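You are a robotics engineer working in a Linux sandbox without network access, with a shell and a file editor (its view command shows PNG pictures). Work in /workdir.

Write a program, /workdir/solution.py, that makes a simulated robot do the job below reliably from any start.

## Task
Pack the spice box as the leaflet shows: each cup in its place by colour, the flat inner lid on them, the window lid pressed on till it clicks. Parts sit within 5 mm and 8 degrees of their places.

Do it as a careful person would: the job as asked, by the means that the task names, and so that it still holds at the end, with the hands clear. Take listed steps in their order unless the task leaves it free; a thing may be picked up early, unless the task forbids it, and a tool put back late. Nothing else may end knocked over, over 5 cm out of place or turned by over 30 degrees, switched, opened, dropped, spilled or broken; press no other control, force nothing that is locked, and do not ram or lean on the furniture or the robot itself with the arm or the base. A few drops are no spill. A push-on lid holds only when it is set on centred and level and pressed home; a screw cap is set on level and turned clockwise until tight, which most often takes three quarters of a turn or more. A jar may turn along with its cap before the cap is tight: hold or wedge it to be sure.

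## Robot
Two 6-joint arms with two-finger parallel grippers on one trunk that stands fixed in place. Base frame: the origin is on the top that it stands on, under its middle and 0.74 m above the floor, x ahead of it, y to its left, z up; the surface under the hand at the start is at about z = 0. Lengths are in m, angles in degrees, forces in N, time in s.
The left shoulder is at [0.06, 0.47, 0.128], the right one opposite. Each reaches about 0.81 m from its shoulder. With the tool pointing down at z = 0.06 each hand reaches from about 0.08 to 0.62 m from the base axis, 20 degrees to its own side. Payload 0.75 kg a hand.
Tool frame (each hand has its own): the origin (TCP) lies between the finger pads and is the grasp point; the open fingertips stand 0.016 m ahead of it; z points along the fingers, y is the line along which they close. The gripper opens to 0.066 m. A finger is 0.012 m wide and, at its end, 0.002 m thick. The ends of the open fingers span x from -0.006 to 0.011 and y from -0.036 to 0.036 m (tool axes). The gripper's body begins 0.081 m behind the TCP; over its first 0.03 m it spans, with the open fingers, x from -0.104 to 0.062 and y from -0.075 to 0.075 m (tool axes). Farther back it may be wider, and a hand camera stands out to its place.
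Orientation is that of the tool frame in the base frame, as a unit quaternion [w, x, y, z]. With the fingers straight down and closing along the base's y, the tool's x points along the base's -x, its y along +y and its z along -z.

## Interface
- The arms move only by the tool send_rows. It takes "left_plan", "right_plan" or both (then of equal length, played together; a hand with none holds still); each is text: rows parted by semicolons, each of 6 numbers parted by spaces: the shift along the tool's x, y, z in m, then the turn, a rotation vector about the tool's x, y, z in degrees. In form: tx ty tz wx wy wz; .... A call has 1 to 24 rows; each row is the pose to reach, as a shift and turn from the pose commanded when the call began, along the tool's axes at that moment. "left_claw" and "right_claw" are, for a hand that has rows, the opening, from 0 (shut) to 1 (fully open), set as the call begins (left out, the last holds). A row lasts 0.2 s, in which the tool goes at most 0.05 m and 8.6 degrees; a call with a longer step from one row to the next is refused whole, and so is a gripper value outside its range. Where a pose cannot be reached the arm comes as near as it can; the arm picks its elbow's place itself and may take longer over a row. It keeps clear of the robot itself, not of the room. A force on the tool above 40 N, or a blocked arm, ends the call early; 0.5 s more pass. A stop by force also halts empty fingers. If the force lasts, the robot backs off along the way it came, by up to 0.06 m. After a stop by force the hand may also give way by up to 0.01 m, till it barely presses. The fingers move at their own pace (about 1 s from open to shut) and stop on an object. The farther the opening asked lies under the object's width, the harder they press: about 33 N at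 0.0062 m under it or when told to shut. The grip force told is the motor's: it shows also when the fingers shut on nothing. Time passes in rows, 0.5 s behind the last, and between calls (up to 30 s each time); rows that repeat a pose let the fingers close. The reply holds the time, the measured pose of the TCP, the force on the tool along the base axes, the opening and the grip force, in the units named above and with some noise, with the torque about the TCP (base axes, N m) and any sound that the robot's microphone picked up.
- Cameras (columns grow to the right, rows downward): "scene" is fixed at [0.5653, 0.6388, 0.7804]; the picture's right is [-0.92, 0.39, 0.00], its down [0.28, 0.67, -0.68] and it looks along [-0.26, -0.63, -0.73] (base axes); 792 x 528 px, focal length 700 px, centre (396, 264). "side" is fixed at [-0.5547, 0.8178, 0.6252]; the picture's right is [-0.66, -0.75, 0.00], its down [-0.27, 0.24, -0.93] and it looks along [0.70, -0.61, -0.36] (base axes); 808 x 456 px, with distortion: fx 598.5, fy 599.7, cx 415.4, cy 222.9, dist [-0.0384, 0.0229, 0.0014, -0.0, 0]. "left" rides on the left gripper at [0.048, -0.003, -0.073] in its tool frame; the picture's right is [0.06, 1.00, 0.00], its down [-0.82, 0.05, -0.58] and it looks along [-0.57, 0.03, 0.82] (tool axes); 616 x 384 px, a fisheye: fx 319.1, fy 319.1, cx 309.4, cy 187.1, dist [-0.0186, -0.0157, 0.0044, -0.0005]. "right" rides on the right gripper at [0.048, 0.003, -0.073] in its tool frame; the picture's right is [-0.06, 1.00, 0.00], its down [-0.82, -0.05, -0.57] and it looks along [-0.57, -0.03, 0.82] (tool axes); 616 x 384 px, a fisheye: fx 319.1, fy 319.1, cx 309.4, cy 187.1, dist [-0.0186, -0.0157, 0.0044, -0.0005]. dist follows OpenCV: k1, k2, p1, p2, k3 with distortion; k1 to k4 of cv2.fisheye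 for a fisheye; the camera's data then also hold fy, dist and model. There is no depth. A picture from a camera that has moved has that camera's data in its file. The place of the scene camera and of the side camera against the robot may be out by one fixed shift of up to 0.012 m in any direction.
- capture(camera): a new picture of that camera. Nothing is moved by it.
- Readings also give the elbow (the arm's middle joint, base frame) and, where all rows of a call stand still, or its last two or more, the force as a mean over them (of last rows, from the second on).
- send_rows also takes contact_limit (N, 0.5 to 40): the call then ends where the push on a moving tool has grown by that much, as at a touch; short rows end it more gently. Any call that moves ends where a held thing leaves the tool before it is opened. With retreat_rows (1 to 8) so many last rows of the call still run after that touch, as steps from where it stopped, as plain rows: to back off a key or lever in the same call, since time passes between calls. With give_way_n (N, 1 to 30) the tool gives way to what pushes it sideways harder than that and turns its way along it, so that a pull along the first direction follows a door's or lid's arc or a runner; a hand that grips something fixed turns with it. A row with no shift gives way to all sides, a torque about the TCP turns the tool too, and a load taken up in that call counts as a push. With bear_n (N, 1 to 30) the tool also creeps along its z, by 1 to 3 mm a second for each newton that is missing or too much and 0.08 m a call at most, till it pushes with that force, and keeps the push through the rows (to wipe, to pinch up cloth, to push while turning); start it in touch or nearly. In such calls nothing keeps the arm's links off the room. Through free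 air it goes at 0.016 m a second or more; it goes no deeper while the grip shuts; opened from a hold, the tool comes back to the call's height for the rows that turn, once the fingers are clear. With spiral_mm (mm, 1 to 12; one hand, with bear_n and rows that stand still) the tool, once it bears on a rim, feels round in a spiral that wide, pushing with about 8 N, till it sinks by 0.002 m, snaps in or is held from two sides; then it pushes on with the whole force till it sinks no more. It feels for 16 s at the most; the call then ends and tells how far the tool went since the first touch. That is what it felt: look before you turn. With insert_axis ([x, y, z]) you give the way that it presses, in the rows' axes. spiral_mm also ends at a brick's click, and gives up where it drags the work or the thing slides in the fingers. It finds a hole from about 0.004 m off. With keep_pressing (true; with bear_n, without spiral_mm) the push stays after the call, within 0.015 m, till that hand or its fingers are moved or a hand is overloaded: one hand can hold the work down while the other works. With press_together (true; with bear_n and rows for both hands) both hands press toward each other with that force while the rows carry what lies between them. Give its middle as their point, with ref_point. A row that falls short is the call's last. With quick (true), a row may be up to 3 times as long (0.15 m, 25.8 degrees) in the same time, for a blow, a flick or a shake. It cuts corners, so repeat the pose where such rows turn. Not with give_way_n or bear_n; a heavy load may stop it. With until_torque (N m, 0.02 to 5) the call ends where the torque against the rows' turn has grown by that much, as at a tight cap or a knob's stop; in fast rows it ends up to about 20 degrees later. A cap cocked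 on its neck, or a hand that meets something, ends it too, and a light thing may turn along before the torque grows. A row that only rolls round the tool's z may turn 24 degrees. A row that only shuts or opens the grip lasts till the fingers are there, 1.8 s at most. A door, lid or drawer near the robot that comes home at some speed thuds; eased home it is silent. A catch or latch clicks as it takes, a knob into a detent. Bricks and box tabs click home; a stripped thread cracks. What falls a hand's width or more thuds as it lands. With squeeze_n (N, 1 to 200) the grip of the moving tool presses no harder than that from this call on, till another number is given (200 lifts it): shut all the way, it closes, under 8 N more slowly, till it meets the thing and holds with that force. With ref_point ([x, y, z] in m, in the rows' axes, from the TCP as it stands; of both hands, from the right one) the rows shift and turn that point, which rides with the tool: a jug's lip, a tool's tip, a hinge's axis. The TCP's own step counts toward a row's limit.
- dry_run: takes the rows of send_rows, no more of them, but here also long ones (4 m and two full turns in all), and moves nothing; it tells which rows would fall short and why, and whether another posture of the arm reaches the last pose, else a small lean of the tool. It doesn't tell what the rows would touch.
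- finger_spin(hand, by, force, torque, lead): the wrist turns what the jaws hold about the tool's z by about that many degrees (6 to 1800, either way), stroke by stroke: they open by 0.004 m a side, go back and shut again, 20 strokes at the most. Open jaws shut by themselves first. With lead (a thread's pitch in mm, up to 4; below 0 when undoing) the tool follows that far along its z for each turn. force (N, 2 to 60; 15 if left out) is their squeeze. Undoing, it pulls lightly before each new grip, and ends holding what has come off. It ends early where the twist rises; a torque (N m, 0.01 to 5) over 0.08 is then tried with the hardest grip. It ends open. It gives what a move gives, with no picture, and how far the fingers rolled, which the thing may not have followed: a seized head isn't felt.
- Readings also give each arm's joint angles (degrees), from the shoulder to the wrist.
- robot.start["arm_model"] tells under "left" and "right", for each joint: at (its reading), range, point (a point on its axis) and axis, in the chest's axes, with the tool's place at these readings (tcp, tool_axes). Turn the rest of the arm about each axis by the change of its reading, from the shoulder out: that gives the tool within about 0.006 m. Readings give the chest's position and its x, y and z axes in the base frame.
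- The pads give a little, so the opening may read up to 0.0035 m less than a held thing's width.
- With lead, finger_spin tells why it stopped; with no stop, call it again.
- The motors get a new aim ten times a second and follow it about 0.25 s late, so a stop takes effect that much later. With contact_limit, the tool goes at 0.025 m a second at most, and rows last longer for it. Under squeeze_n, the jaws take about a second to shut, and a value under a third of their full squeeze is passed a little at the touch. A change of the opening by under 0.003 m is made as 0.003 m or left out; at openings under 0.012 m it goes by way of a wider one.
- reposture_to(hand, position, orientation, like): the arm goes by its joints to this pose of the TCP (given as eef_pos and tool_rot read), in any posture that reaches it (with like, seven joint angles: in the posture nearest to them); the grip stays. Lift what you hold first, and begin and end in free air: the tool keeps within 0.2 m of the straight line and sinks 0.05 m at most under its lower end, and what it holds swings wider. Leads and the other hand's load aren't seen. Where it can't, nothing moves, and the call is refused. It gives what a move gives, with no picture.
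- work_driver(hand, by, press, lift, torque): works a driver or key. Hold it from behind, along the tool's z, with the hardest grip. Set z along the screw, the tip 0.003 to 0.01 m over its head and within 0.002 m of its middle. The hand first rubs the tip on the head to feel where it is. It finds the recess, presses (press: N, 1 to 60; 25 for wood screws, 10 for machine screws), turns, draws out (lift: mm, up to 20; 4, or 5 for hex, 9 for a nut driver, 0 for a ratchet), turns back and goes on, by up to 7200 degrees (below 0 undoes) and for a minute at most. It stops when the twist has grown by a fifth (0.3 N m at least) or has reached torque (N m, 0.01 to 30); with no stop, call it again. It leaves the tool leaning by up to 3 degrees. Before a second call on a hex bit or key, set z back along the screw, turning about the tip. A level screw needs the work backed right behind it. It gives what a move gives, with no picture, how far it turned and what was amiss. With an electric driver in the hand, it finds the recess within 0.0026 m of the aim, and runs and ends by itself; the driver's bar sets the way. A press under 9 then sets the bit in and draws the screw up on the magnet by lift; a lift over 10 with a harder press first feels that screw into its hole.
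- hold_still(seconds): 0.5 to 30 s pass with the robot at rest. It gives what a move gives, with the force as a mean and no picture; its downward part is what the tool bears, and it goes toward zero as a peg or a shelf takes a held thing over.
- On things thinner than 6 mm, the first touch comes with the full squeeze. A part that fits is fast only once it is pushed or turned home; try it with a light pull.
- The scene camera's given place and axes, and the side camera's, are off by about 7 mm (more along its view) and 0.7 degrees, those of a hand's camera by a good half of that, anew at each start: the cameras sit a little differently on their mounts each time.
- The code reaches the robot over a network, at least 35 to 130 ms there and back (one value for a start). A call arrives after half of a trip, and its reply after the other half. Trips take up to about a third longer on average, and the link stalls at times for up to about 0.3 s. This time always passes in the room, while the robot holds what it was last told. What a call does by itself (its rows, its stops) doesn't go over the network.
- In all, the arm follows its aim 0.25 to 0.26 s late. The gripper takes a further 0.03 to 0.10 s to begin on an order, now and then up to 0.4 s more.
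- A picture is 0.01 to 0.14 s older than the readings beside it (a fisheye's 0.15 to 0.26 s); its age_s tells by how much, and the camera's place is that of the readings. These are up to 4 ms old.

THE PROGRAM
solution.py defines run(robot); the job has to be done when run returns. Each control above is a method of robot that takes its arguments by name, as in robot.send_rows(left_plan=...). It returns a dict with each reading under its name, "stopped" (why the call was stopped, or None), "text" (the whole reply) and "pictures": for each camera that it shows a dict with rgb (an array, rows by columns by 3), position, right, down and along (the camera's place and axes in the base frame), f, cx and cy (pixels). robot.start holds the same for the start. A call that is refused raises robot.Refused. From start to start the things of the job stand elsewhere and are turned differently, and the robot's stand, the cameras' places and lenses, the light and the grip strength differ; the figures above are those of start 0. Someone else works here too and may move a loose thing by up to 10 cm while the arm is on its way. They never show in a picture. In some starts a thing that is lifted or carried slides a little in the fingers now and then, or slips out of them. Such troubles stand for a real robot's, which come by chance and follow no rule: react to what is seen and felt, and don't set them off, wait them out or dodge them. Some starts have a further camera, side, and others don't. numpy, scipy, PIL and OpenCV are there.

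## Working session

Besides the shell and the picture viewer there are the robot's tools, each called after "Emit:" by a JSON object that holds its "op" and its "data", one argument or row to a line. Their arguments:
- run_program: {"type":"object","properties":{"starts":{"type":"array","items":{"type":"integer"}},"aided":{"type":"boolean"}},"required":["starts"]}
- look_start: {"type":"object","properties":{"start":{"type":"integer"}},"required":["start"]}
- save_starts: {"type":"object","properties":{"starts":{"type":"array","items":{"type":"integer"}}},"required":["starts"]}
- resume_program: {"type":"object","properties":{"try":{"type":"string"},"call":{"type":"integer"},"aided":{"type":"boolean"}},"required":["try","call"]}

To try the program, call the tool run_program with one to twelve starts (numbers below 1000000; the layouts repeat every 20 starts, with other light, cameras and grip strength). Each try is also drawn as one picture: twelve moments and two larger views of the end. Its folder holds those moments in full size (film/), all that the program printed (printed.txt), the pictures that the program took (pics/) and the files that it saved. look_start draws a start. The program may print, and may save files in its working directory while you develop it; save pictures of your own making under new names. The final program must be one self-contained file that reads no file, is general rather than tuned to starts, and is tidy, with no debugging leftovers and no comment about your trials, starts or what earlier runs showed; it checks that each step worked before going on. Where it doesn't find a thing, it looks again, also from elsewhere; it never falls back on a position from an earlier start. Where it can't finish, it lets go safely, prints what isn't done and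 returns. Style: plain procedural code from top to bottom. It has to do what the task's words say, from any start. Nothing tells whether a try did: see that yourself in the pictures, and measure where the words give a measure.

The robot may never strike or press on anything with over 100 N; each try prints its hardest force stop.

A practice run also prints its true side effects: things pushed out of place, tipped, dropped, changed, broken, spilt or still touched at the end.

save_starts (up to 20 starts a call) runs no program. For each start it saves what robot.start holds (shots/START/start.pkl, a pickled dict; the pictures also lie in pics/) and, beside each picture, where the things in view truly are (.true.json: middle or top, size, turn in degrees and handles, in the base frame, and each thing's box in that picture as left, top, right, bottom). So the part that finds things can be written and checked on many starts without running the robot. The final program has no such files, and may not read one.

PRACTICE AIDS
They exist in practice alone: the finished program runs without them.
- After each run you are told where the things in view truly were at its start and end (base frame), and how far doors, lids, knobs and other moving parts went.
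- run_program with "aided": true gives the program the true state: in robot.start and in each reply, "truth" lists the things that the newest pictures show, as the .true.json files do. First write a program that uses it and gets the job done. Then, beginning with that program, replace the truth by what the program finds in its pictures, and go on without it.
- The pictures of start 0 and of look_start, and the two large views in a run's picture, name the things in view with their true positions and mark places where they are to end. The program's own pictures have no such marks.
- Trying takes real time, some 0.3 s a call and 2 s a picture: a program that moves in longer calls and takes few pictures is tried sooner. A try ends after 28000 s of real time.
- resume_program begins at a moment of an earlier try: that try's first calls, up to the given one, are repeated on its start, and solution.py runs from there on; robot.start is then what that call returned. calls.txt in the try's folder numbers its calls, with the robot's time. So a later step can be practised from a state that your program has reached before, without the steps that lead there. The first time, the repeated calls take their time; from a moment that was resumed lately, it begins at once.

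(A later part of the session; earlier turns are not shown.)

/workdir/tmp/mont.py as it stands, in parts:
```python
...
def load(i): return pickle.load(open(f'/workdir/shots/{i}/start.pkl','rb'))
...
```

```bash
cd /workdir; cat src/70_*.py
```

```text
# ---------------------------------------------------------------- the cups

def place_in_box(job, name):
    """A cup's place. The pattern turns with the cups that are in it already, should the box have been turned."""
    box, steps = job["places"]["box"], dict(zip(job["order"], PATTERN))
    turns = [bearing(job["places"][other] - box) - bearing(steps[other])
             for other in job["packed"] if steps[other].any()]
    turn = bearing(heading(np.array(turns)).sum(0))
    step = rot(UP * turn) @ steps[name] if abs(turn) > 5 * DEG else steps[name]
    return box + step * PITCH + UP * (BOX["floor"] + CUP["height"] - BOX["height"])


def way_in(job, name):
    """The point near a cup's place where it has the most room to go down."""
    place = place_in_box(job, name)
    spots = place + np.mgrid[-24:25, -24:25, 0:1].reshape(3, -1).T * 0.0005
    room = np.minimum(room_about(job, name, spots), CUP["radius"] + 0.006)
    return spots[np.argmax(room - 0.1 * apart(spots, place))]


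def follow_box(job, view):
    """Refine the places of the box and its cups from a picture taken above it. False if the box isn't there."""
    places = job["places"]
    box = locate(view, "box", places["box"], 0.01, 0.003, 0.18, tilt=0.1 * DEG)
    if not box or abs(box["centre"][2] - places["box"][2]) > 0.003:
        return False
    shift = (box["centre"] - places["box"]) * min(1.0, 2.5 * box["sight"] * box["match"] ** 3)
    for name in ["box", *job["packed"]]:
        places[name] = places[name] + shift
    return True


def look_into_box(job, yaw):
    """Take a picture of the whole box, wherever it stands now, and note its place."""
    for turn in np.array([0, 40, -40, 80]) * DEG:
        view = look_at(use(job, "right"), job["places"]["box"] + 0.02 * heading(yaw + turn), yaw + turn, 0.22)
        box = locate(view, "box", job["places"]["box"], 0.02, 0.005, 0.6, tilt=0.3 * DEG)
        if box:
            job["places"]["box"] = box["centre"]
            return view
        find(job, "box")
    raise RuntimeError("the box could not be made out")


def inspect_cups(job):
    """Look at the cups in the box, and list as packed those that stand level in their places."""
    expected = {name for name in SPICES if name in job["packed"] or over_box(job, job["places"][name])}
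    cups = {}
    for yaw in np.array([0, 70, -60]) * DEG:
        view = look_into_box(job, yaw)
        floor = place_in_box(job, job["order"][0])
        cups = {**cups_in(view, floor, 0.07), **cups}
        for name in expected - set(cups):
            cup = locate(view, name, at_height(job["places"][name], floor[2]))
            if cup:
                cups[name] = cup
        if expected <= set(cups):
            break
    job["places"].update({name: cup["centre"] for name, cup in cups.items()})
    standing = [name for name, cup in cups.items() if over_box(job, cup["centre"])
                and cup["centre"][2] + CUP["radius"] * apart(cup["axis"], UP) < floor[2] + 0.004]
    job["packed"] = [name for name in job["packed"] if name in standing]
    job["packed"] = [name for name in standing if apart(job["places"][name], place_in_box(job, name))
                     < (0.004 if name in job["packed"] else 0.0033)]
    return set(cups)


def stand_in_box(job, arm, axes):
    """Lower the held cup between its neighbours, looking at each step, and stand it in its place."""
    name = arm["held"]["name"]
    if not carry(job, arm, way_in(job, name) + CARRY_HEIGHT * UP, axes):
        return False
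    for height, aim in ((0.05, way_in), (0.041, way_in), (0.016, way_in), (0.005, place_in_box)):
        view = check_held(arm)
        if not view or (not follow_box(job, view) and height > BOX["height"]):
            return False
        goal = aim(job, name) + height * UP
        if not bring(arm, goal, axes, 0.0012 if height > CUP["height"] else 0.002):
            return False
        if held_place(arm)[2] > goal[2] + 0.008:
            return False
    # The fingers are wedges: in a tight place they stop just short, so as not to push the neighbours apart.
    place = place_in_box(job, name)
    return set_down(arm, place + 0.005 * UP * (finger_room(job, name, place, axes) < 0.0015), axes)


def move_cup(job, name):
    """Take a cup one step on: into the box if the right hand reaches it, else to where that hand does."""
    to_box = plan_grip(job, job["right"], name, place_in_box(job, name), 12 * DEG)
    across = None
    if not to_box and job["places"][name][1] > 0.03 and apart(job["places"][name], free_spot(job, name)) > 0.03:
        across = plan_grip(job, job["left"], name, free_spot(job, name))
    if across:
        if take(job, use(job, "left"), name, across[0]) and set_aside(job, job["left"]):
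            return
    else:
        to_box = to_box or plan_grip(job, job["right"], name, place_in_box(job, name))
        if not to_box:
            raise RuntimeError("the %s cup or its place is out of reach" % name)
        arm = use(job, "right")
        if take(job, arm, name, to_box[0]):
            if stand_in_box(job, arm, to_box[1]):
                let_go(job, arm)
            else:
                set_aside(job, arm)
            if name in inspect_cups(job):
                return
    find(job, name)


def pack_cups(job):
    """Fill the box in order, but see first to a cup that has come to lie on top of something."""
    tries = dict.fromkeys(SPICES, 0)
    while len(job["packed"]) < len(SPICES):
        waiting = [job["order"][k] for k in FILLING_ORDER if job["order"][k] not in job["packed"]]
        name = max(waiting, key=lambda name: max(middle_of(job, name)[2], 0.8 * CUP["height"]))
        tries[name] += 1
        if tries[name] > 14:
            raise RuntimeError("the %s cup could not be stood in its place" % name)
        if job["axes"][name][2] > np.cos(MOST_TILT):
            move_cup(job, name)
        else:
            turn_up(job, name)
            find(job, name)


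# ---------------------------------------------------------------- the lids

def seat_of(job, name):
    return job["places"]["box"] + UP * (SHAPES[name]["seat"] - BOX["height"])


def lay_on_box(job, arm, axes):
    """Centre the held lid over the box, level, and lower it till it rests."""
    name = arm["held"]["name"]
    height = SHAPES[name]["height"]
    view = carry(job, arm, job["places"]["box"] + UP * (height + 0.035), axes) and check_held(arm)
    if not (view and follow_box(job, view)):
        return False
    return (bring(arm, job["places"]["box"] + UP * (height + 0.014), axes) and check_held(arm)
            and bring(arm, job["places"]["box"] + UP * (height + 0.004), axes, 0.0007)
            and set_down(arm, seat_of(job, name), axes))


def clicked(arm):
    return "snap" in arm["heard"] or "click" in arm["heard"]


def press_home(arm):
    """Press straight down, harder step by step, till the lid clicks. Then take the weight off it."""
    aim, axes, _ = true_pose(arm, arm["command"])
    start, rest = true_pose(arm)[0], arm["command"]
    for _ in range(18):
        last = clicked(arm)
        aim = aim - 0.003 * UP - 0.4 * at_height(true_pose(arm)[0] - start, 0.0)
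        reply = send(arm, [joints_for(arm, aim, axes, arm["command"])[0]] * 2)
        if last or reply["stopped"] or np.linalg.norm(reply[arm["name"] + "_ft_force"]) > 35:
            break
    send(arm, list(np.linspace(arm["command"], rest, 4)[1:]))
    return clicked(arm)


def lid_is_on(job, name):
    """Look whether a lid sits level and at its height on the box, as it only does when it is centred."""
    for yaw in np.array([0, 60]) * DEG:
        view = look_at(job["right"], job["places"]["box"] + 0.01 * heading(yaw), yaw, 0.25)
        seat = seat_of(job, name)
        lid = locate(view, name, seat, 0.03, 0.012, 0.55)
        if lid:
            job["places"][name] = lid["centre"]
            if abs(lid["centre"][2] - seat[2]) < 0.004 and lid["axis"][2] > np.cos(2 * DEG):
                return True
    return False


def put_on_lid(job, name):
    arm = use(job, "right")
    look_into_box(job, 0.0)
    find(job, name, np.array([0.4, -0.42, 0.0]))
    job["board"][name] = job["places"][name]
    for _ in range(8):
        plan = plan_grip(job, arm, name, seat_of(job, name))
        if not plan:
            raise RuntimeError("the %s or the box is out of reach" % name)
        if take(job, arm, name, plan[0]):
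            arm["heard"] = ""
            if lay_on_box(job, arm, plan[1]):
                home = name == "inner lid" or press_home(arm)
                let_go(job, arm)
                if lid_is_on(job, name) and home:
                    return
            else:
                set_aside(job, arm)
                look_into_box(job, 0.0)
        find(job, name)
    raise RuntimeError("the %s could not be seated" % name)


# ---------------------------------------------------------------- the job

def hands_clear(job):
    for arm in (job["left"], job["right"]):
        if arm["held"]:
            set_aside(job, arm)
        park(arm)


def run(robot):
    job = {"left": new_arm(robot, "left"), "right": new_arm(robot, "right"),
           "places": {}, "axes": dict.fromkeys([*SPICES, *SHAPES], UP), "board": {}, "sightings": [], "packed": []}
    lids = ["inner lid", "window lid"]
    try:
        take_command(job["left"])
        take_command(job["right"])
        survey(job)
        pack_cups(job)
        while lids:
            put_on_lid(job, lids[0])
            lids.pop(0)
        print("The spice box is packed and its window lid has clicked home.")
    except (RuntimeError, ValueError, robot.Refused) as trouble:
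        print("Stopped: %s." % trouble)
        print("Not in place:", ", ".join([name + " cup" for name in SPICES if name not in job["packed"]] + lids))
    try:
        hands_clear(job)
    except robot.Refused as trouble:
        print("The hands could not be drawn back: %s." % trouble)
```

```bash
cd /workdir; ls runs/025_start810008/pics | sed -n 9,20p; cat runs/025_start810008/pics/$(ls runs/025_start810008/pics | grep json | sed -n 60p); echo
cat > tmp/sheet.py <<'E'
import sys,glob,os,cv2,numpy as np
d='/workdir/runs/'+sys.argv[1]; a,b,step,cols=map(int,sys.argv[2:6])
fs=[f for f in sorted(glob.glob(d+'/pics/*.png')) if not os.path.basename(f).startswith('000')]
ts=[l.split()[1] for l in open(d+'/calls.txt') if 'capture' in l]
w=1600//cols; h=w*384//616; ims=[]
for i in range(a,min(b,len(fs)),step):
    im=cv2.resize(cv2.imread(fs[i]),(w,h),interpolation=cv2.INTER_AREA)
    cv2.putText(im,'%d %s %ss'%(i,os.path.basename(fs[i]).split('_')[1][0],ts[i].split('.')[0]),(3,13),0,.42,(0,255,255),1); ims.append(im)
while len(ims)%cols: ims.append(ims[0]*0)
cv2.imwrite(sys.argv[6] if len(sys.argv)>6 else '/workdir/tmp/l.png',np.vstack([np.hstack(ims[k:k+cols]) for k in range(0,len(ims),cols)]))
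print(len(fs),len(ts))
E
python3 tmp/sheet.py 025_start810008 100 180 1 8 tmp/s8.png
```

```text
008_left.json
008_left.png
014_left.json
014_left.png
017_left.json
017_left.png
021_left.json
021_left.png
027_right.json
027_right.png
034_right.json
034_right.png
{"position": [0.2449, 0.2779, 0.1223], "right": [0.1704, 0.9853, 0.0167], "down": [0.8093, -0.1496, 0.568], "along": [0.5622, -0.0833, -0.8229], "f": 319.1, "cx": 309.4, "cy": 187.1, "fy": 319.1, "dist": [-0.0186, -0.0157, 0.0044, -0.0005], "model": "fisheye", "age_s": 0.226}
210 210
```

View /workdir/tmp/s8.png

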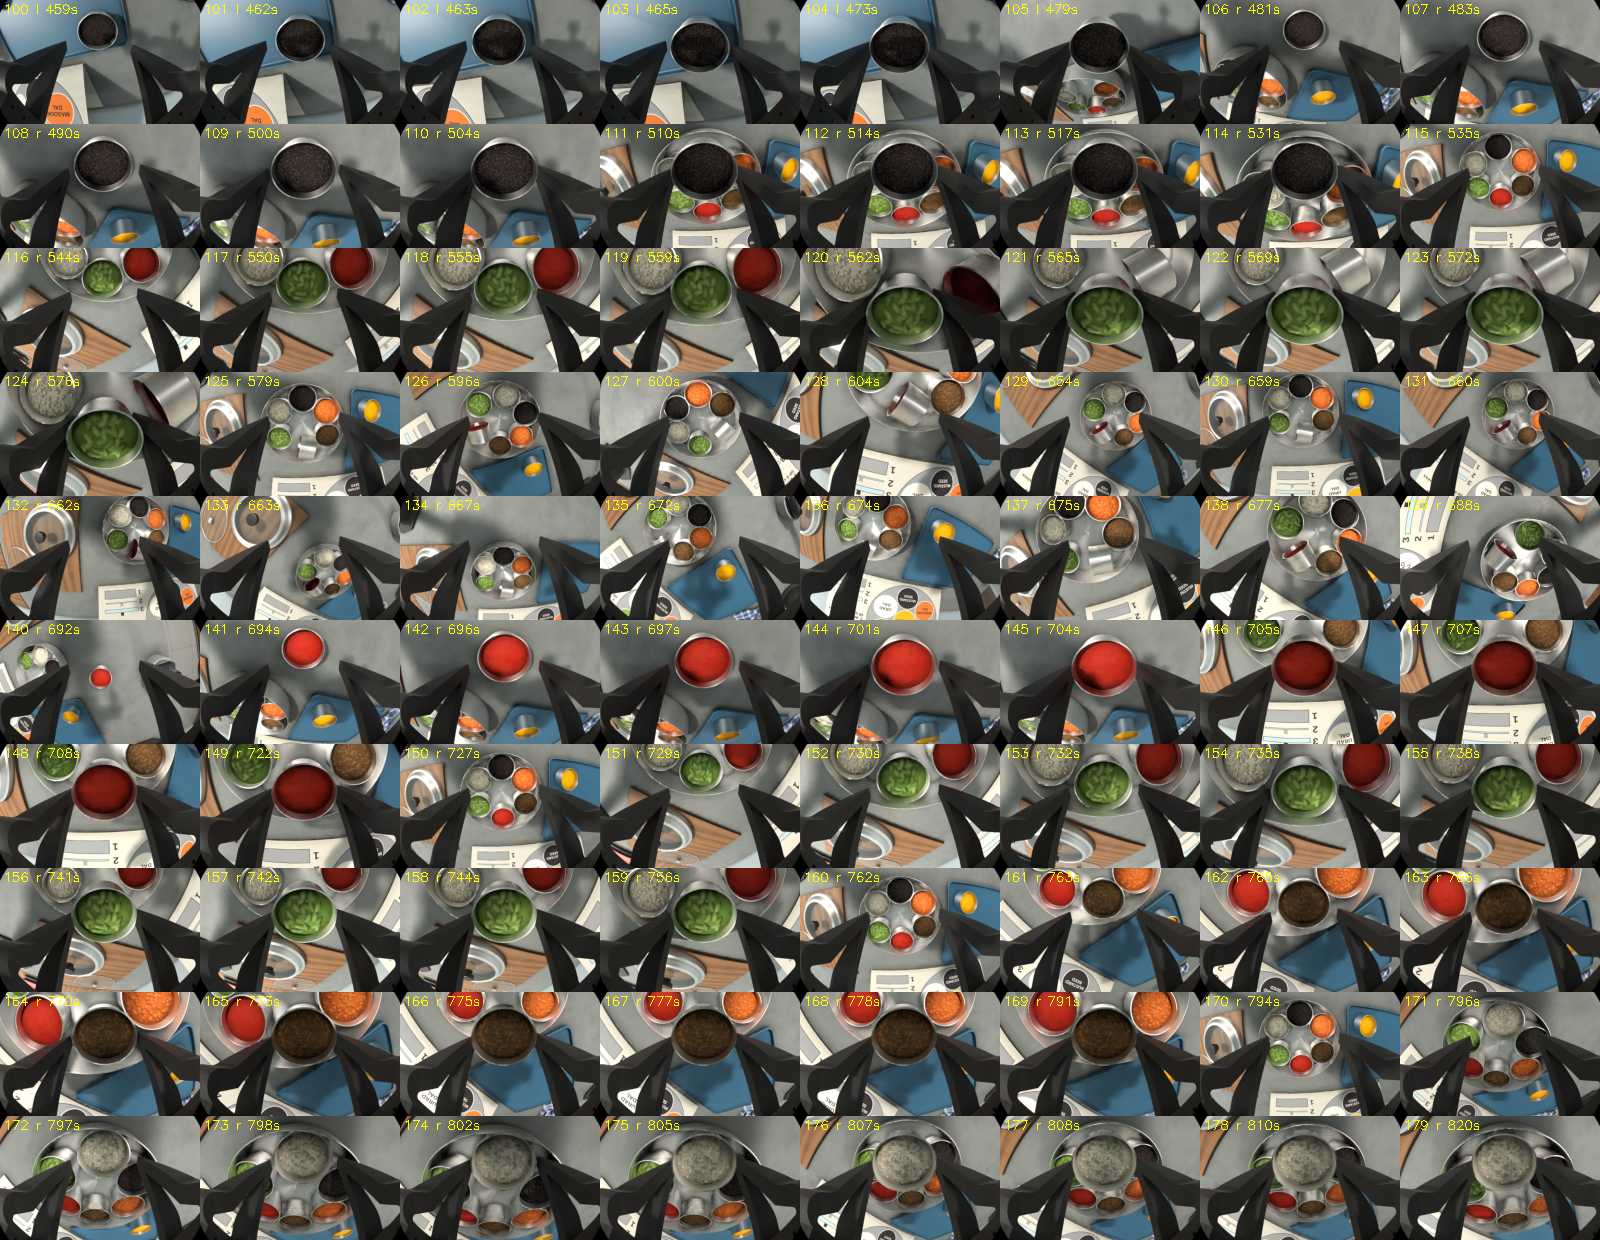

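```bash
cd /workdir; python3 tmp/sheet.py 025_start810008 115 124 1 3 tmp/s8b.png; awk '$2>534 && $2<566' runs/025_start810008/calls.txt | grep -v dry_run | tr '\n' ';'; echo; python3 - <<'E'
import glob,json,os
fs=[f for f in sorted(glob.glob('/workdir/runs/025_start810008/pics/*.json')) if not os.path.basename(f).startswith('000')]
for i in range(115,125):
    j=json.load(open(fs[i])); print(i,j['position'],j['along'],j['right'])
E
cat src/60_*.py
```

```text
210 210
572 535.9 s send_rows;573 535.9 s capture;575 541.3 s send_rows;577 543.9 s send_rows;578 544.0 s capture;580 549.5 s send_rows;581 550.2 s send_rows;582 550.3 s capture;584 552.2 s send_rows;585 552.9 s send_rows;587 555.6 s send_rows;588 555.6 s capture;590 559.1 s send_rows;591 559.1 s capture;593 562.4 s send_rows;594 562.4 s capture;596 565.7 s send_rows;597 565.7 s capture;
115 [0.2642, -0.0933, 0.2577] [0.3716, -0.0069, -0.9284] [0.0434, 0.999, 0.0099]
116 [0.3339, -0.118, 0.1787] [0.3103, -0.452, -0.8363] [0.8225, 0.5687, -0.0022]
117 [0.3364, -0.1211, 0.1454] [0.3109, -0.4549, -0.8346] [0.8263, 0.5632, 0.0009]
118 [0.3358, -0.1207, 0.1347] [0.3123, -0.4535, -0.8348] [0.824, 0.5666, 0.0005]
119 [0.3367, -0.1191, 0.1288] [0.3175, -0.4479, -0.8358] [0.8282, 0.5602, 0.0144]
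120 [0.3256, -0.1191, 0.1035] [0.2642, -0.4916, -0.8298] [0.8152, 0.5736, -0.0803]
121 [0.3381, -0.109, 0.1406] [0.2111, -0.5239, -0.8253] [0.8589, 0.5024, -0.0992]
122 [0.3374, -0.1131, 0.1498] [0.2371, -0.4913, -0.8381] [0.8569, 0.5122, -0.0578]
123 [0.3376, -0.1147, 0.1434] [0.243, -0.4902, -0.8371] [0.8601, 0.5079, -0.0478]
124 [0.3368, -0.1153, 0.1184] [0.2413, -0.4861, -0.8398] [0.8617, 0.5055, -0.045]


# ---------------------------------------------------------------- choosing grips and ways

def room_to_cups(job, name, points):
    others = np.array([job["places"][other] for other in SPICES if other != name])
    return apart(points[..., None, :], others).min(-1) - CUP["radius"]


def room_to_wall(job, points, inside):
    out = apart(points, job["places"]["box"])
    return np.where(inside, BOX["inside"] - out, out - BOX["radius"])


def over_box(job, points):
    return apart(points, job["places"]["box"]) < BOX["inside"]


def room_about(job, name, points):
    """How far points are from the other cups and from the wall of the box, as seen from above."""
    return np.minimum(room_to_cups(job, name, points), room_to_wall(job, points, over_box(job, points)))


def finger_room(job, name, place, axes, width=CUP["width"]):
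    """How far the fingers can stand off a cup before they meet another cup or the rim of the box."""
    def backs(level):
        half_width, thickness = FINGER_END + FINGER_TAPER * (CUP["depth"] + level)
        return place + np.array([[x * half_width, y * (width / 2 + thickness), -level]
                                 for x in (-1, 0, 1) for y in (-1, 1)]) @ axes.T

    cups, wall = np.array([BOX["floor"] + CUP["height"], BOX["height"]]) - place[2]
    room = 0.025
    if name in SPICES and cups > -0.012:
        room = min(room, room_to_cups(job, name, backs(cups)).min())
    if name in SPICES and wall > -0.012:
        room = min(room, room_to_wall(job, backs(wall), over_box(job, place)).min())
    return room


def pose_cost(job, arm, name, place, axes, width=CUP["width"]):
    """How awkward it is to hold a thing at a place with the hand turned so; infinite if it can't be done."""
    if not (within_reach(arm, place + 0.05 * UP, axes) and within_reach(arm, place, axes)):
        return np.inf
    body = place - shape_of(name)["depth"] * UP + HAND_BODY @ axes.T
    _, along, out = ((body - job["leaflet"]) @ LEAFLET_AXES).T
    beside = np.maximum(LEAFLET_SIDES[0] - along, along - LEAFLET_SIDES[1])
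    body_room = np.min([np.maximum(out, beside), from_trunk(body) - 0.04, body[:, 2] - 0.01,
                        np.maximum(body[:, 2] - BOX["height"], room_about(job, name, body))])
    return (0.3 * (facing(arm, place, axes) - 0.3 * bearing(place - arm["shoulder"])) ** 2
            + apart(axes[:, 2], [0, 0]) / (10 * DEG) + (max(0.04 - body_room, 0) / 0.005) ** 2
            + (max(0.007 - finger_room(job, name, place, axes, width), 0) / 0.002) ** 2)


def easiest(job, arm, name, place, choices):
    """Of some axes for the hand, the least awkward ones for holding a thing at a place, and their cost."""
    costs = [pose_cost(job, arm, name, place, axes) for axes in choices]
    return choices[np.argmin(costs)], min(costs)


def plan_grip(job, arm, name, goal, most_lean=25 * DEG):
    """The hand's axes for taking a thing and for setting it down at a goal, or None if the arm can't do both."""
    best, plan = np.inf, None
    for lean in np.array([0, 4, 8, -8, 12, 16, -16, 20, 25, -25]) * DEG:
        if abs(lean) > min(most_lean, 5 * DEG * best):
            break
        choices = np.array([pointing_down(yaw, lean) for yaw in YAWS])
        taking, first = easiest(job, arm, name, job["places"][name], tilting(UP, job["axes"][name]) @ choices)
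        leaving, second = easiest(job, arm, name, goal, choices)
        if first + second < best:
            best, plan = first + second, (taking, leaving)
    return plan


def free_spot(job, name):
    """The roomiest spot for a cup on the bare table that both hands reach."""
    spots = np.mgrid[9:26, -9:10, 0:1].reshape(3, -1).T * 0.01 + UP * CUP["height"]
    spots = np.array([spot for spot in spots if all(within_reach(job[hand], spot + 0.06 * UP, pointing_down(0.0))
                                                    for hand in ("left", "right"))])
    room = np.min([room_to_wall(job, spots, False), room_to_cups(job, name, spots),
                   apart(spots[:, None], job["tray"]).min(1) - TRAY_MARGIN, apart(spots, TRUNK_FOOT) - 0.03], 0)
    return spots[np.argmax(np.minimum(room, 0.08) + 0.1 * spots[:, 0] - 0.02 * np.abs(spots[:, 1]))]


def way_round(job, arm, name, start, goal):
    """A corner between two points that takes a cup round the other cups rather than over them."""
    best, corner = np.inf, (start + goal) / 2
    for via in (start + goal) / 2 + np.mgrid[-5:6, -5:6, 0:1].reshape(3, -1).T * 0.025:
        if within_reach(arm, via, pointing_down(0.0)) and 0.13 < via[0] < max(start[0], goal[0], 0.36):
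            way = np.vstack([np.linspace(start, via, 20), np.linspace(via, goal, 20)])
            overlap = np.clip(CUP["radius"] + 0.004 - room_about(job, name, way[1:]), 0, 0.01)
            cost = np.sum(apart(way[1:], way[:-1]) * (1 + overlap / 0.002))
            if cost < best:
                best, corner = cost, via
    return corner


# ---------------------------------------------------------------- taking, carrying, setting down

def gripping(arm):
    return arm["held"] is not None and abs(arm["opening"] - shape_of(arm["held"]["name"])["width"]) < 0.007


def held_place(arm):
    hand, axes, _ = true_pose(arm)
    return hand + axes @ arm["held"]["offset"]


def check_held(arm):
    """Measure how the held thing sits in the fingers. Returns the picture with that thing blanked out, or None."""
    if not gripping(arm):
        return None
    held, view = arm["held"], look(arm)
    shape, axes = shape_of(held["name"]), view["hand axes"]
    fit = locate(view, held["name"], held_place(arm), 0.008, 0.008, 0.3, axes @ held["axis"])
    if not fit:
        return None
    held["offset"], held["axis"] = (fit["centre"] - view["hand"]) @ axes, fit["axis"] @ axes
    circle = heading(np.arange(80) * np.pi / 40) @ tilting(UP, fit["axis"]).T
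    top, foot = (fit["centre"] + fit["axis"] * z for z in (shape["rings"][0][1], -shape["height"]))
    beyond = np.ones_like(view["clear"])
    for value, outline in ((0, np.vstack([end + circle * (shape["radius"] + 0.002) for end in (top, foot)])),
                           (1, top + circle * shape["window"])):
        cv2.fillConvexPoly(beyond, cv2.convexHull(pixels(view, outline).astype(np.int32)), value)
    view["clear"] *= beyond
    return view


def holding_at(arm, place, axes):
    """The hand's pose, near the given axes, that has the held thing level at a place."""
    axes = tilting(axes @ arm["held"]["axis"], UP) @ axes
    return place - axes @ arm["held"]["offset"], axes


def bring(arm, place, axes, tolerance=0.0012):
    """Bring the held thing to a place in free air."""
    hand, axes = holding_at(arm, place, axes)
    return move(arm, [hand], axes, 0.05) and settle(arm, hand, axes, tolerance)


def set_down(arm, place, axes):
    """Lower the held thing onto a place, and a little farther, so that it surely stands."""
    hand, axes = holding_at(arm, place - 0.003 * UP, axes)
    return move(arm, [hand], axes, 0.02, False)


def rise(arm, by, speed=0.05):
    place, axes, _ = true_pose(arm)
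    return move(arm, [place + by * UP], axes, speed, False)


def let_go(job, arm):
    """Open the fingers as far as there is room, and draw them up and away. A lost thing lies some way back."""
    name = arm["held"]["name"]
    shape, place = shape_of(name), held_place(arm)
    if gripping(arm):
        room = finger_room(job, name, place, true_pose(arm)[1])
        set_fingers(arm, shape["width"] + 2 * np.clip(room - 0.001, 0.0012, 0.006))
    else:
        place = place + np.clip((arm["held"]["from"] - place) / 2, -0.08, 0.08)
    job["places"][name], job["axes"][name], arm["held"] = place, UP, None
    rise(arm, shape["depth"] + 0.022, 0.04)
    set_fingers(arm, FULL_OPENING, 1 + int((FULL_OPENING - arm["opening"]) / 0.013))


def close_in(job, arm, name, axes):
    """Bring the open fingers round a thing, looking again at each step. Returns its last fit, or None."""
    shape, planned, axis = shape_of(name), job["places"][name], job["axes"][name]
    if not travel(arm, planned + 0.045 * axis, axes):
        return None
    roomy = finger_room(job, name, planned, axes) > 0.003
    if not roomy:
        set_fingers(arm, shape["width"] + 0.006, 1)
    for height in (0.015, 0.004, -shape["depth"], -shape["depth"]):
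        fit = locate(look(arm), name, job["places"][name], sight=0.4, axis=axis)
        if not fit or apart(fit["centre"], planned) > 0.025:
            return None
        job["places"][name], goal = fit["centre"], fit["centre"] + height * axis
        if (true_pose(arm)[0] - goal) @ axis > 0.004:
            move(arm, [goal], axes, 0.05, roomy)
        if (true_pose(arm)[0] - goal) @ axis > 0.012:
            return None
        if height < 0.01:
            settle(arm, goal, axes, 0.0012 if roomy or height > 0 else 0.003)
    return fit


def take(job, arm, name, axes):
    """Grip a thing and lift it a little. False if it isn't in the fingers after that."""
    fit = close_in(job, arm, name, axes)
    if not fit:
        rise(arm, 0.03)
        set_fingers(arm, FULL_OPENING, 1)
        return False
    set_fingers(arm, 0.0, 6, squeeze_n=shape_of(name)["squeeze"])
    hand, axes, _ = true_pose(arm)
    arm["held"] = {"name": name, "offset": (fit["centre"] - hand) @ axes * [1, 0, 1], "axis": fit["axis"] @ axes,
                   "from": fit["centre"]}
    if gripping(arm) and rise(arm, 0.014) and check_held(arm):
        return True
    if gripping(arm):
        move(arm, [hand], axes, 0.03, False)
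    let_go(job, arm)
    return False


def carry(job, arm, goal, axes):
    """Lift the held thing to the height of a goal, level it and carry it there."""
    name, start = arm["held"]["name"], held_place(arm)
    lifted, level = holding_at(arm, at_height(start, max(start[2], goal[2] + 0.002)), true_pose(arm)[1])
    end, axes = holding_at(arm, goal, axes)
    corners = [way_round(job, arm, name, at_height(start, goal[2]), goal) + end - goal] if name in SPICES else []
    return move(arm, [lifted], level, 0.08, False) and move(arm, corners + [end], axes)


def set_aside(job, arm):
    """Put down whatever the hand holds: a cup where both hands reach it, a lid where it first lay."""
    name = arm["held"]["name"]
    for _ in range(3):
        spot = free_spot(job, name) if name in SPICES else job["board"][name]
        lean = np.arcsin(-arm["held"]["axis"][0])
        axes, _ = easiest(job, arm, name, spot, [pointing_down(yaw, lean) for yaw in YAWS])
        view = gripping(arm) and carry(job, arm, spot + CARRY_HEIGHT * UP, axes) and check_held(arm)
        if not view or name not in SPICES:
            break
        note_surroundings(job, view, name, spot, 0.08)
        if apart(spot, free_spot(job, name)) < 0.015:
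            break
    if gripping(arm) and bring(arm, spot + 0.008 * UP, axes, 0.004):
        set_down(arm, spot, axes)
    done = gripping(arm)
    let_go(job, arm)
    return done


# ---------------------------------------------------------------- a cup that has fallen over

def grips_on_fallen(job, name):
    """How wide a fallen cup is in the grip, and the ways to take it, each as a place on its top and the hand's axes.

    Upside down it is taken across its foot by a leaning hand. On its side it is taken from end to end, where it
    stands out above its neighbours.
    """
    middle, axis = middle_of(job, name), job["axes"][name]
    if axis[2] < -np.cos(40 * DEG):
        return 2 * CUP["foot"], [(middle - axis * CUP["height"] / 2, tilting(UP, -axis) @ pointing_down(yaw, -25 * DEG))
                                 for yaw in YAWS]
    downs = [rot(axis * lean * DEG) @ unit(axis * axis[2] - UP) for lean in range(-24, 25, 6)]
    return CUP["height"], [(middle - down * CUP["foot"], np.stack([np.cross(way, down), way, down], 1))
                           for down in downs for way in (axis, -axis)]


def tip_upward(job, arm, name, offset, axis):
    """Take a fallen cup to the bare table, and tilt the hand so that its mouth comes up while its edge rests there.

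    offset and axis tell how its middle and its axis lie in the hand.
    """
    spot = free_spot(job, name)
    tilt = rot(MOST_TILT * unit(np.cross(UP, axis)))
    axes, _ = easiest(job, arm, name, spot + 0.012 * UP, [pointing_down(yaw) @ tilt for yaw in YAWS])
    slant = np.arccos(abs(axes[2] @ axis))
    end = at_height(spot, CUP["foot"] * np.sin(slant) + CUP["height"] / 2 * np.cos(slant)) - axes @ offset
    return (move(arm, [at_height(end, true_pose(arm)[0][2])], axes @ tilt.T)
            and move(arm, [end + 0.02 * UP], axes) and move(arm, [end - 0.002 * UP], axes, 0.02, False))


def turn_up(job, name):
    """Stand a cup up that lies on its side, or lay one on its side that stands upside down."""
    width, grips = grips_on_fallen(job, name)
    cost, hand, best = min((pose_cost(job, job[hand], name, *grip, width), hand, k)
                           for hand in ("left", "right") for k, grip in enumerate(grips))
    if cost == np.inf:
        raise RuntimeError("the %s cup has fallen out of reach" % name)
    arm, (place, axes) = use(job, hand), grips[best]
    inward = axes[:, 2]
    travel(arm, place - 0.04 * inward, axes)
    set_fingers(arm, width + max(finger_room(job, name, place, axes, width), 0.006))
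    for depth in (-0.008, 0.01):
        move(arm, [place + depth * inward], axes, 0.04, depth < 0)
        settle(arm, place + depth * inward, axes)
    set_fingers(arm, 0.0, 6, squeeze_n=CUP["squeeze"])
    hand, axes, _ = true_pose(arm)
    if abs(arm["opening"] - width) < 0.006 and rise(arm, CARRY_HEIGHT):
        tip_upward(job, arm, name, (middle_of(job, name) - hand) @ axes * [1, 0, 1], job["axes"][name] @ axes)
    set_fingers(arm, FULL_OPENING, 5)
    hand, axes, _ = true_pose(arm)
    back = hand - 0.05 * axes[:, 2]
    move(arm, [back], axes, 0.04, False)
    move(arm, [at_height(back, max(back[2], TRAVEL_HEIGHT) + 0.02)], tilting(axes[:, 2], -UP) @ axes)
    job["places"][name] = hand
```

View /workdir/tmp/s8b.png

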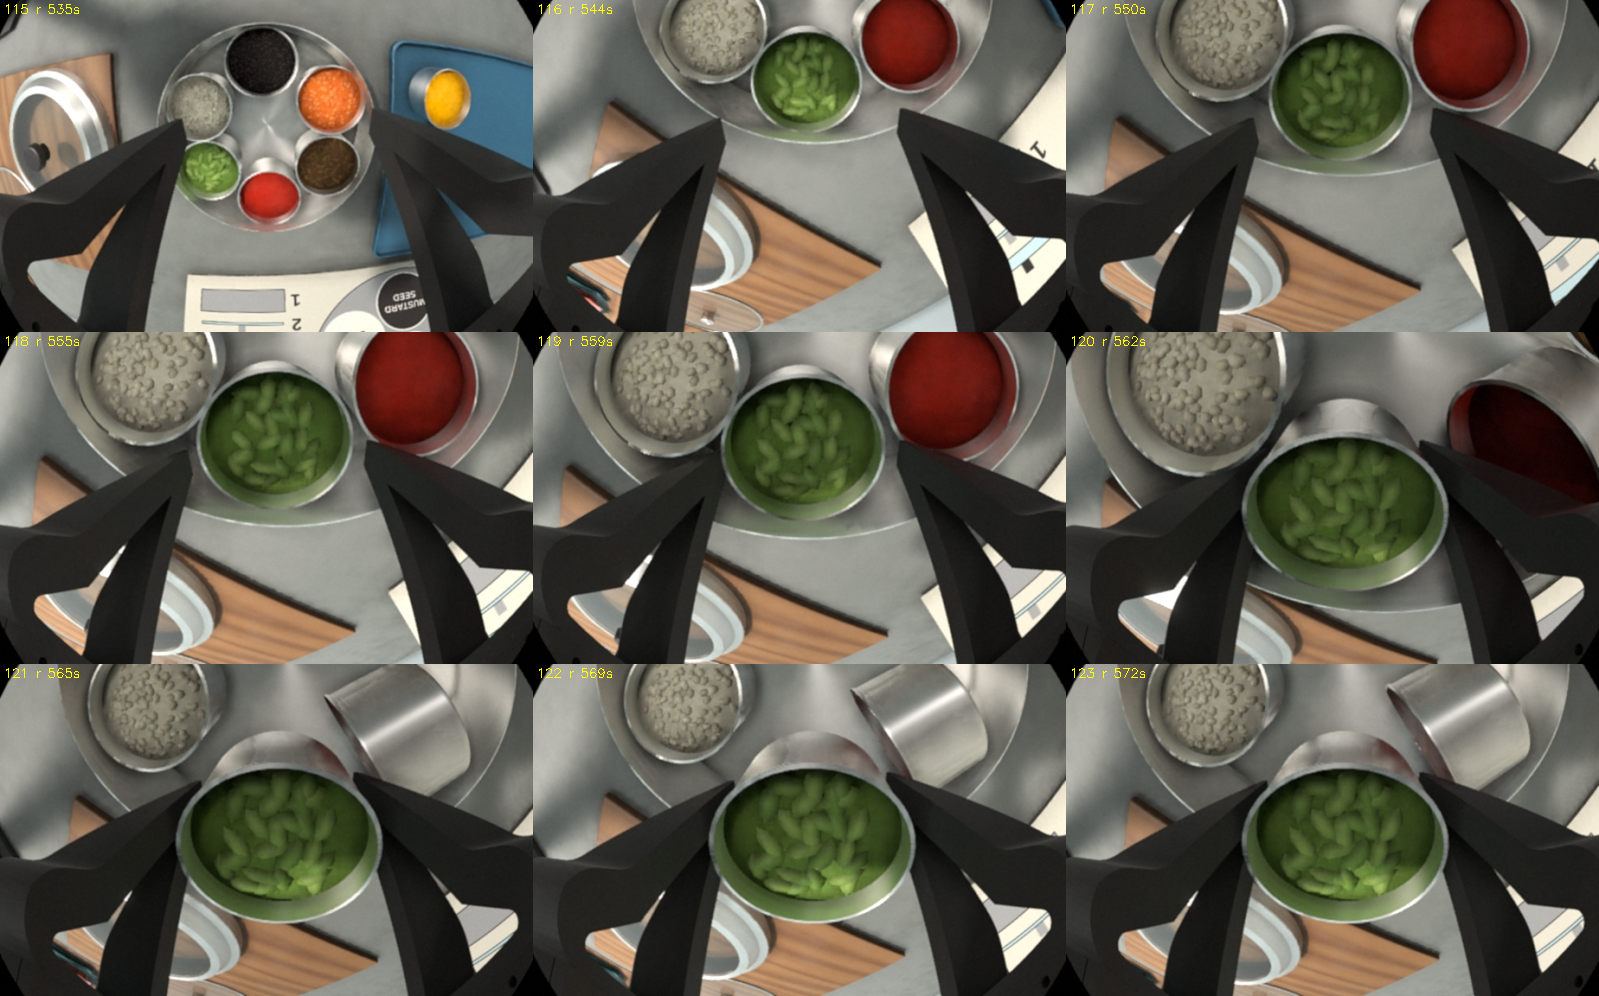

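```bash
cd /workdir; sed -i "s#sorted(glob.glob(d+'/pics/\*.png'))#sorted(glob.glob(d+'/pics/*.png'),key=lambda f:int(os.path.basename(f).split('_')[0]))#" tmp/sheet.py
python3 - <<'E'
import glob,json,os
d='/workdir/runs/025_start810008'
fs=[f for f in sorted(glob.glob(d+'/pics/*.json'),key=lambda f:int(os.path.basename(f).split('_')[0])) if not os.path.basename(f).startswith('000')]
L=[l.split() for l in open(d+'/calls.txt')]
caps=[i for i,l in enumerate(L) if l[3]=='capture']
k=[i for i,f in enumerate(fs) if json.load(open(f))['position']==[0.3367,-0.1191,0.1288]][0]
print(k)
for i in range(caps[k-4],caps[k+2]+1):
    if L[i][3]=='capture': print(*L[i],json.load(open(fs[caps.index(i)]))['position'])
    elif L[i][3]!='dry_run': print(*L[i])
E
cat src/40_*.py; sed -n 1,80p src/10_*.py
```

```text
108
502 473.9 s capture [0.2642, -0.0933, 0.2577]
504 478.1 s send_rows
505 479.4 s send_rows
506 479.6 s capture [0.3339, -0.118, 0.1787]
508 481.7 s send_rows
509 481.7 s capture [0.3364, -0.1211, 0.1454]
511 483.0 s send_rows
512 483.0 s capture [0.3358, -0.1207, 0.1347]
514 484.3 s send_rows
515 485.2 s send_rows
516 486.2 s send_rows
517 487.2 s send_rows
518 488.1 s send_rows
519 489.1 s send_rows
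520 490.1 s send_rows
521 490.1 s capture [0.3367, -0.1191, 0.1288]
522 491.3 s send_rows
523 492.3 s send_rows
524 493.3 s send_rows
525 494.2 s send_rows
526 495.2 s send_rows
527 496.1 s send_rows
528 497.1 s send_rows
529 499.3 s send_rows
531 500.7 s send_rows
532 500.8 s capture [0.3256, -0.1191, 0.1035]
534 503.1 s send_rows
536 504.4 s send_rows
537 504.4 s capture [0.3381, -0.109, 0.1406]


# ---------------------------------------------------------------- moving

def take_command(arm):
    """Give the arm a known command: the one under which it stays where it is."""
    arm["command"] = arm["q"] + arm["lead"].mean(0)
    place, axes, _ = read_pose(arm, arm["command"])
    x, y, z, w = Rotation.from_matrix(axes).as_quat().tolist()
    try:
        take_reading(arm, arm["robot"].reposture_to(hand=arm["name"], position=(place - axes @ TIPS).tolist(),
                                                    orientation=[w, x, y, z],
                                                    like=np.insert(arm["command"] / DEG, 2, 0.0).tolist()))
        arm["in step"] = True
    except arm["robot"].Refused:
        arm["in step"] = False


def paced(arm, commands):
    """Joint commands, with others put between them where a step is too long for one row."""
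    rows = [arm["command"]]
    for q in commands:
        (start, start_axes, _), (end, end_axes, _) = read_pose(arm, rows[-1]), read_pose(arm, q)
        steps = max(np.linalg.norm(end - start) / 0.046, np.linalg.norm(turn_between(start_axes, end_axes)) / (8 * DEG))
        rows.extend(np.linspace(rows[-1], q, 2 * int(steps) + 2)[1:])
    return rows[1:]


def send(arm, commands, opening=None, **options):
    """Play joint commands as rows, till they end, are stopped or fall short. Returns the last reply."""
    name, commands = arm["name"], paced(arm, commands)
    if opening is not None:
        options[name + "_claw"] = float(np.clip(opening / FULL_OPENING, 0, 1))
    for first in range(0, len(commands), ROWS):
        place, axes, _ = read_pose(arm, arm["command"])
        rows = []
        for q in commands[first:first + ROWS]:
            to, to_axes, _ = read_pose(arm, q)
            shift = to - to_axes @ TIPS - place + axes @ TIPS
            rows.append(" ".join("%.5f" % v for v in np.r_[shift @ axes, turn_between(axes, to_axes) @ axes / DEG]))
        plan = {name + "_plan": "; ".join(rows)}
        short = np.abs(q - arm["command"]).max() > 1.5 * DEG and "fall short" in arm["robot"].dry_run(**plan)["text"]
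        reply = arm["robot"].send_rows(**plan, **options)
        take_reading(arm, reply)
        arm["command"] = q
        arm["heard"] += str(reply.get("heard") or "")
        reply["stopped"] = reply["stopped"] or short
        if reply["stopped"] or not arm["in step"]:
            take_command(arm)
        if reply["stopped"]:
            break
    return reply


def set_fingers(arm, opening, rows=3, **options):
    return send(arm, [arm["command"]] * rows, opening, **options)


def facing(arm, place, axes):
    """A hand's yaw, counted on from straight ahead of its shoulder as the wrist has to turn."""
    ahead = bearing(place - arm["shoulder"])
    return ahead + wrapped(bearing(axes[:, 1]) - np.pi / 2 - ahead)


def from_trunk(points):
    return apart(points, TRUNK_FOOT + TRUNK_SLOPE * points[:, 2:])


def within_reach(arm, place, axes):
    """Whether the arm takes a pose clear of the trunk, neither stretched, folded up, wound up nor straight-wristed."""
    wrist = place - HAND_LENGTH * axes[:, 2]
    span = wrist - arm["shoulder"]
    stretch = np.linalg.norm(span)
    roll = facing(arm, place, axes) - bearing(place - arm["shoulder"])
    if not WRIST_REACH[0] < stretch < WRIST_REACH[1] or abs(roll) > 150 * DEG:
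        return False
    slope = np.arcsin(span[2] / stretch) - np.arccos(stretch / ARM_LENGTH)
    forearm = heading(bearing(span)) * np.cos(slope) + UP * np.sin(slope)
    x, y, z = forearm @ axes
    balls = np.vstack([place + HAND_BALLS @ axes.T, wrist, wrist - 0.08 * forearm])
    return (25 * DEG < np.arccos(z) < 122 * DEG and abs(np.arctan2(y, -x)) < 155 * DEG
            and np.all(from_trunk(balls) > BALL_RADII))


def joint_path(arm, waypoints, axes, speed):
    """Joint angles, row by row, that take the hand through waypoints, starting and ending gently."""
    start, start_axes, _ = true_pose(arm)
    corners = np.vstack([start, waypoints])
    lengths = np.r_[0, np.cumsum(np.linalg.norm(np.diff(corners, axis=0), axis=1) + 1e-9)]
    swing = facing(arm, corners[-1], axes) - facing(arm, start, start_axes)
    tip = turn_between(start_axes, rot(-UP * swing) @ axes)
    rows = int(np.ceil(1.5 * max(lengths[-1] / (0.2 * speed), (abs(swing) + np.linalg.norm(tip)) / (6.5 * DEG))))
    path = [arm["q"]]
    for u in np.arange(1, rows + 1) / rows:
        s = u * u * (3 - 2 * u)
        place = np.array([np.interp(s * lengths[-1], lengths, column) for column in corners.T])
        path.append(joints_for(arm, place, rot(UP * swing * s) @ rot(tip * s) @ start_axes, path[-1])[0])
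    return path[1:]


def follow(arm, path, free=True):
    """Play a joint path, leading each joint by as much as it will trail. Moves through free air refine that lead."""
    joints = np.arange(6)
    lead, mark, way = arm["command"] - arm["q"], arm["q"], np.zeros(6, int)
    moved = np.zeros(6, bool)
    commands = []
    for q in path:
        going = (np.abs(q - mark) > JOINT_STEP / 2) | (moved & ((q > mark) == way))
        way, mark, moved = np.where(going, q > mark, way), np.where(going, q, mark), moved | going
        lead = np.where(going, arm["lead"][way, joints], lead)
        commands.append(mark + lead)
    reply = send(arm, commands + commands[-1:])
    if free and not reply["stopped"]:
        short = moved * np.clip(mark - arm["q"], -0.5 * DEG, 0.5 * DEG)
        arm["lead"] += 0.2 * short
        arm["lead"][way, joints] += 0.25 * short
    return not reply["stopped"]


def move(arm, waypoints, axes, speed=0.15, free=True):
    """Take the hand through waypoints. False if it was stopped on the way."""
    return follow(arm, joint_path(arm, waypoints, axes, speed), free)


def travel(arm, place, axes):
    """Take the hand to a pose over everything that stands on the table."""
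    now, now_axes, _ = true_pose(arm)
    if now[2] < TRAVEL_HEIGHT - 0.02 and apart(now, place) > 0.02:
        move(arm, [at_height(now, TRAVEL_HEIGHT)], now_axes)
    above = at_height(place, max(place[2], min(true_pose(arm)[0][2], TRAVEL_HEIGHT)))
    return move(arm, [above, place], axes, 0.2)


def settle(arm, place, axes, tolerance=0.0012):
    """Nudge the hand onto a pose. Each joint that turns adds some scatter, so as few as possible are turned."""
    scale = np.r_[tolerance, tolerance, 1.5 * tolerance, 1 * DEG, 1 * DEG, 2 * DEG]
    for _ in range(6):
        now, now_axes, jacobian = true_pose(arm)
        miss, jacobian = np.r_[place - now, turn_between(now_axes, axes)] / scale, jacobian / scale[:, None]
        if np.abs(miss).max() < 1:
            break
        nudges = []
        for choice in range(1, 64):
            turned = (choice >> np.arange(6)) & 1
            step = np.linalg.lstsq(jacobian * turned, miss, rcond=1e-6)[0]
            step = turned * np.copysign(np.maximum(np.abs(step), JOINT_STEP), step)
            nudges.append((np.sum((miss - jacobian @ step) ** 2) + np.sum((jacobian * turned * JOINT_SCATTER) ** 2),
                           choice, step))
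        if not follow(arm, [arm["q"] + min(nudges)[2]]):
            return False
    return True
"""Pack the spice box: seven cups as the leaflet shows them, the inner lid, the window lid.

Everything in the job is round, so the hand cameras find each thing by its rims. The same rims
calibrate the arms. A hand's pose is that of the point between its fingertips; a thing's place is
the middle of its top. Lengths are in metres, angles in radians.
"""
import cv2
import numpy as np
from scipy.ndimage import gaussian_filter1d, maximum_filter
from scipy.optimize import least_squares, linear_sum_assignment
from scipy.spatial.transform import Rotation

DEG = np.pi / 180
UP = np.array([0.0, 0.0, 1.0])
YAWS = np.arange(-180, 180, 2) * DEG

# The robot. Points of the hand are in its own axes, from between the fingertips.
JOINTS = [0, 1, 3, 4, 5, 6]
FULL_OPENING = 0.066
# The rows to a call: few enough to make less than half a turn.
ROWS = 22
TIPS = np.array([0.0025, 0.0, 0.016])
ARM_LENGTH, HAND_LENGTH, WRIST_REACH = 0.606, 0.216, (0.2, 0.568)
HAND_BODY = np.array([[x, y, z] for z in (-0.097, -0.15) for x, y in
                      ((-0.104, -0.03), (-0.104, 0.03), (0.062, -0.03), (0.062, 0.03), (0, -0.075), (0, 0.075))])
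# The trunk is a pole that leans back. Balls about the hand, the wrist and the forearm stay clear of its axis.
TRUNK_FOOT, TRUNK_SLOPE = np.array([0.044, 0.0, 0.0]), np.array([-0.44, 0.0, 1.0])
HAND_BALLS = np.array([[-0.006, -0.026, -0.062], [-0.006, 0.026, -0.062], [-0.027, 0.0, -0.128]])
BALL_RADII = np.array([0.081, 0.081, 0.108, 0.09, 0.09])
FINGER_EDGES = [((-0.0254, 0.0058, -0.056), (-0.0065, 0.0004, -0.004), 14),
                ((-0.0035, 0.0, 0.0), (0.0035, 0.0, 0.0), 6),
                ((0.0056, 0.0032, -0.003), (0.0122, 0.0178, -0.036), 12)]
FINGER_OUTLINE = np.array([[-0.036, 0.009, -0.086], [-0.005, 0.0, 0.0], [0.005, 0.0, 0.0], [0.005, 0.002, 0.0],
                           [0.0135, 0.021, -0.043], [0.0135, 0.2, -0.043], [-0.036, 0.2, -0.086]])
# A finger's half width and thickness at its end, and how they grow along it.
FINGER_END, FINGER_TAPER = np.array([0.005, 0.002]), np.array([0.36, 0.44])
# How far the joints, the arm's foot and the hand may be from where the motors read them.
ERROR_SPREAD = np.r_[np.array([1, 0.7, 0.7, 3, 3, 3]) * DEG, [0.006] * 3, [0.003] * 3, [0.3 * DEG] * 3]
# By how much a command has to lead each joint: when it turns backward, and when it turns forward.
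JOINT_LEAD = np.array([[-0.18, -1.55, -1.0, -0.15, -0.25, -0.2], [0.18, -0.3, 0.0, 0.2, 0.25, 0.15]]) * DEG
# The least turn that a joint makes reliably, and how far such a turn may miss.
JOINT_STEP = np.array([0.15, 0.15, 0.2, 0.2, 0.2, 0.3]) * DEG
JOINT_SCATTER = 0.12 * DEG

# The things. A ring is (radius, height from the thing's top, how it looks, from where it shows: in degrees outward
# from straight above). "match" is the share of the rings in sight that has to be found in a picture.
# A thing is gripped where it is "width" wide, with the fingertips "depth" below its top.
# "tilts" are angles, in degrees, at which it may come to rest after a fall.
CUP = {"rings": [(0.0274, 0.0, "rim", 0)], "match": 0.62, "radius": 0.028, "foot": 0.026, "height": 0.036,
       "width": 0.056, "depth": 0.008, "squeeze": 20, "window": 0.0,
       "tilts": [0, 15, 30, 45, 60, 75, 120, 180] + [87] * 6}
BOX = {"rings": [(0.088, 0.0, "either", 0)], "match": 0.7, "radius": 0.0895, "height": 0.048,
       "inside": 0.087, "floor": 0.003}
INNER_LID = {"rings": [(0.0814, -0.0128, "rise", 0), (0.0855, -0.0128, "fall", 0), (0.0106, -0.0002, "fall", 0)],
             "match": 0.55, "radius": 0.0855, "height": 0.0165, "width": 0.0214, "depth": 0.008, "squeeze": 200,
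             "window": 0.079, "seat": 0.0555, "tilts": range(36)}
WINDOW_LID = {"rings": [(0.0677, -0.0218, "rise", 0), (0.0756, -0.0218, "fall", 0), (0.0909, -0.0352, "fall", 48),
                        (0.0157, -0.0014, "rise", -90), (0.0156, -0.0108, "rise", 90)],
              "match": 0.5, "radius": 0.093, "height": 0.049, "width": 0.032, "depth": 0.014, "squeeze": 200,
              "window": 0.065, "seat": 0.086, "tilts": range(36)}
SHAPES = {"box": BOX, "inner lid": INNER_LID, "window lid": WINDOW_LID}
RIM_WIDTH = 0.0012
# The rounds in which the outline of a fallen thing is sought, from afar and from close by, and the score it needs.
WIDE_SEARCH = ((4, 12, 1500), (3, 16, 500), (2, 20, 150), (2, 24, 60), (1, 24, 30), (1, 32, 1))
CLOSE_SEARCH = ((4, 20, 100), (2, 32, 40), (2, 32, 20), (1, 40, 10), (1, 40, 10), (0, 48, 10), (0, 48, 1))
OUTLINE_MATCH = 0.15
TRAY_FLOOR, TRAY_MARGIN, BOARD_TOP = 0.004, 0.07, 0.008
# The most that a hand is tilted from upright.
MOST_TILT = 50 * DEG
# The heights at which empty fingertips and the foot of a carried cup clear what stands on the table.
TRAVEL_HEIGHT, CARRY_HEIGHT = 0.1, 0.06

# The places in the box, in steps of PITCH: the middle one, then clockwise from the far side.
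PATTERN = np.array([[0, 0, 0]] + [[np.cos(k * np.pi / 3), -np.sin(k * np.pi / 3), 0] for k in range(6)])
PITCH = 0.0585
FILLING_ORDER = (1, 2, 6, 3, 5, 4, 0)

# The colours of the spices and of their discs on the leaflet, and how light and glare may change a colour.
SPICES = {"turmeric": (223, 164, 18), "chilli": (172, 38, 25), "cardamom": (105, 134, 56), "urad": (215, 207, 186),
          "mustard": (47, 41, 39), "masoor": (238, 125, 53), "cumin": (104, 73, 41)}
```

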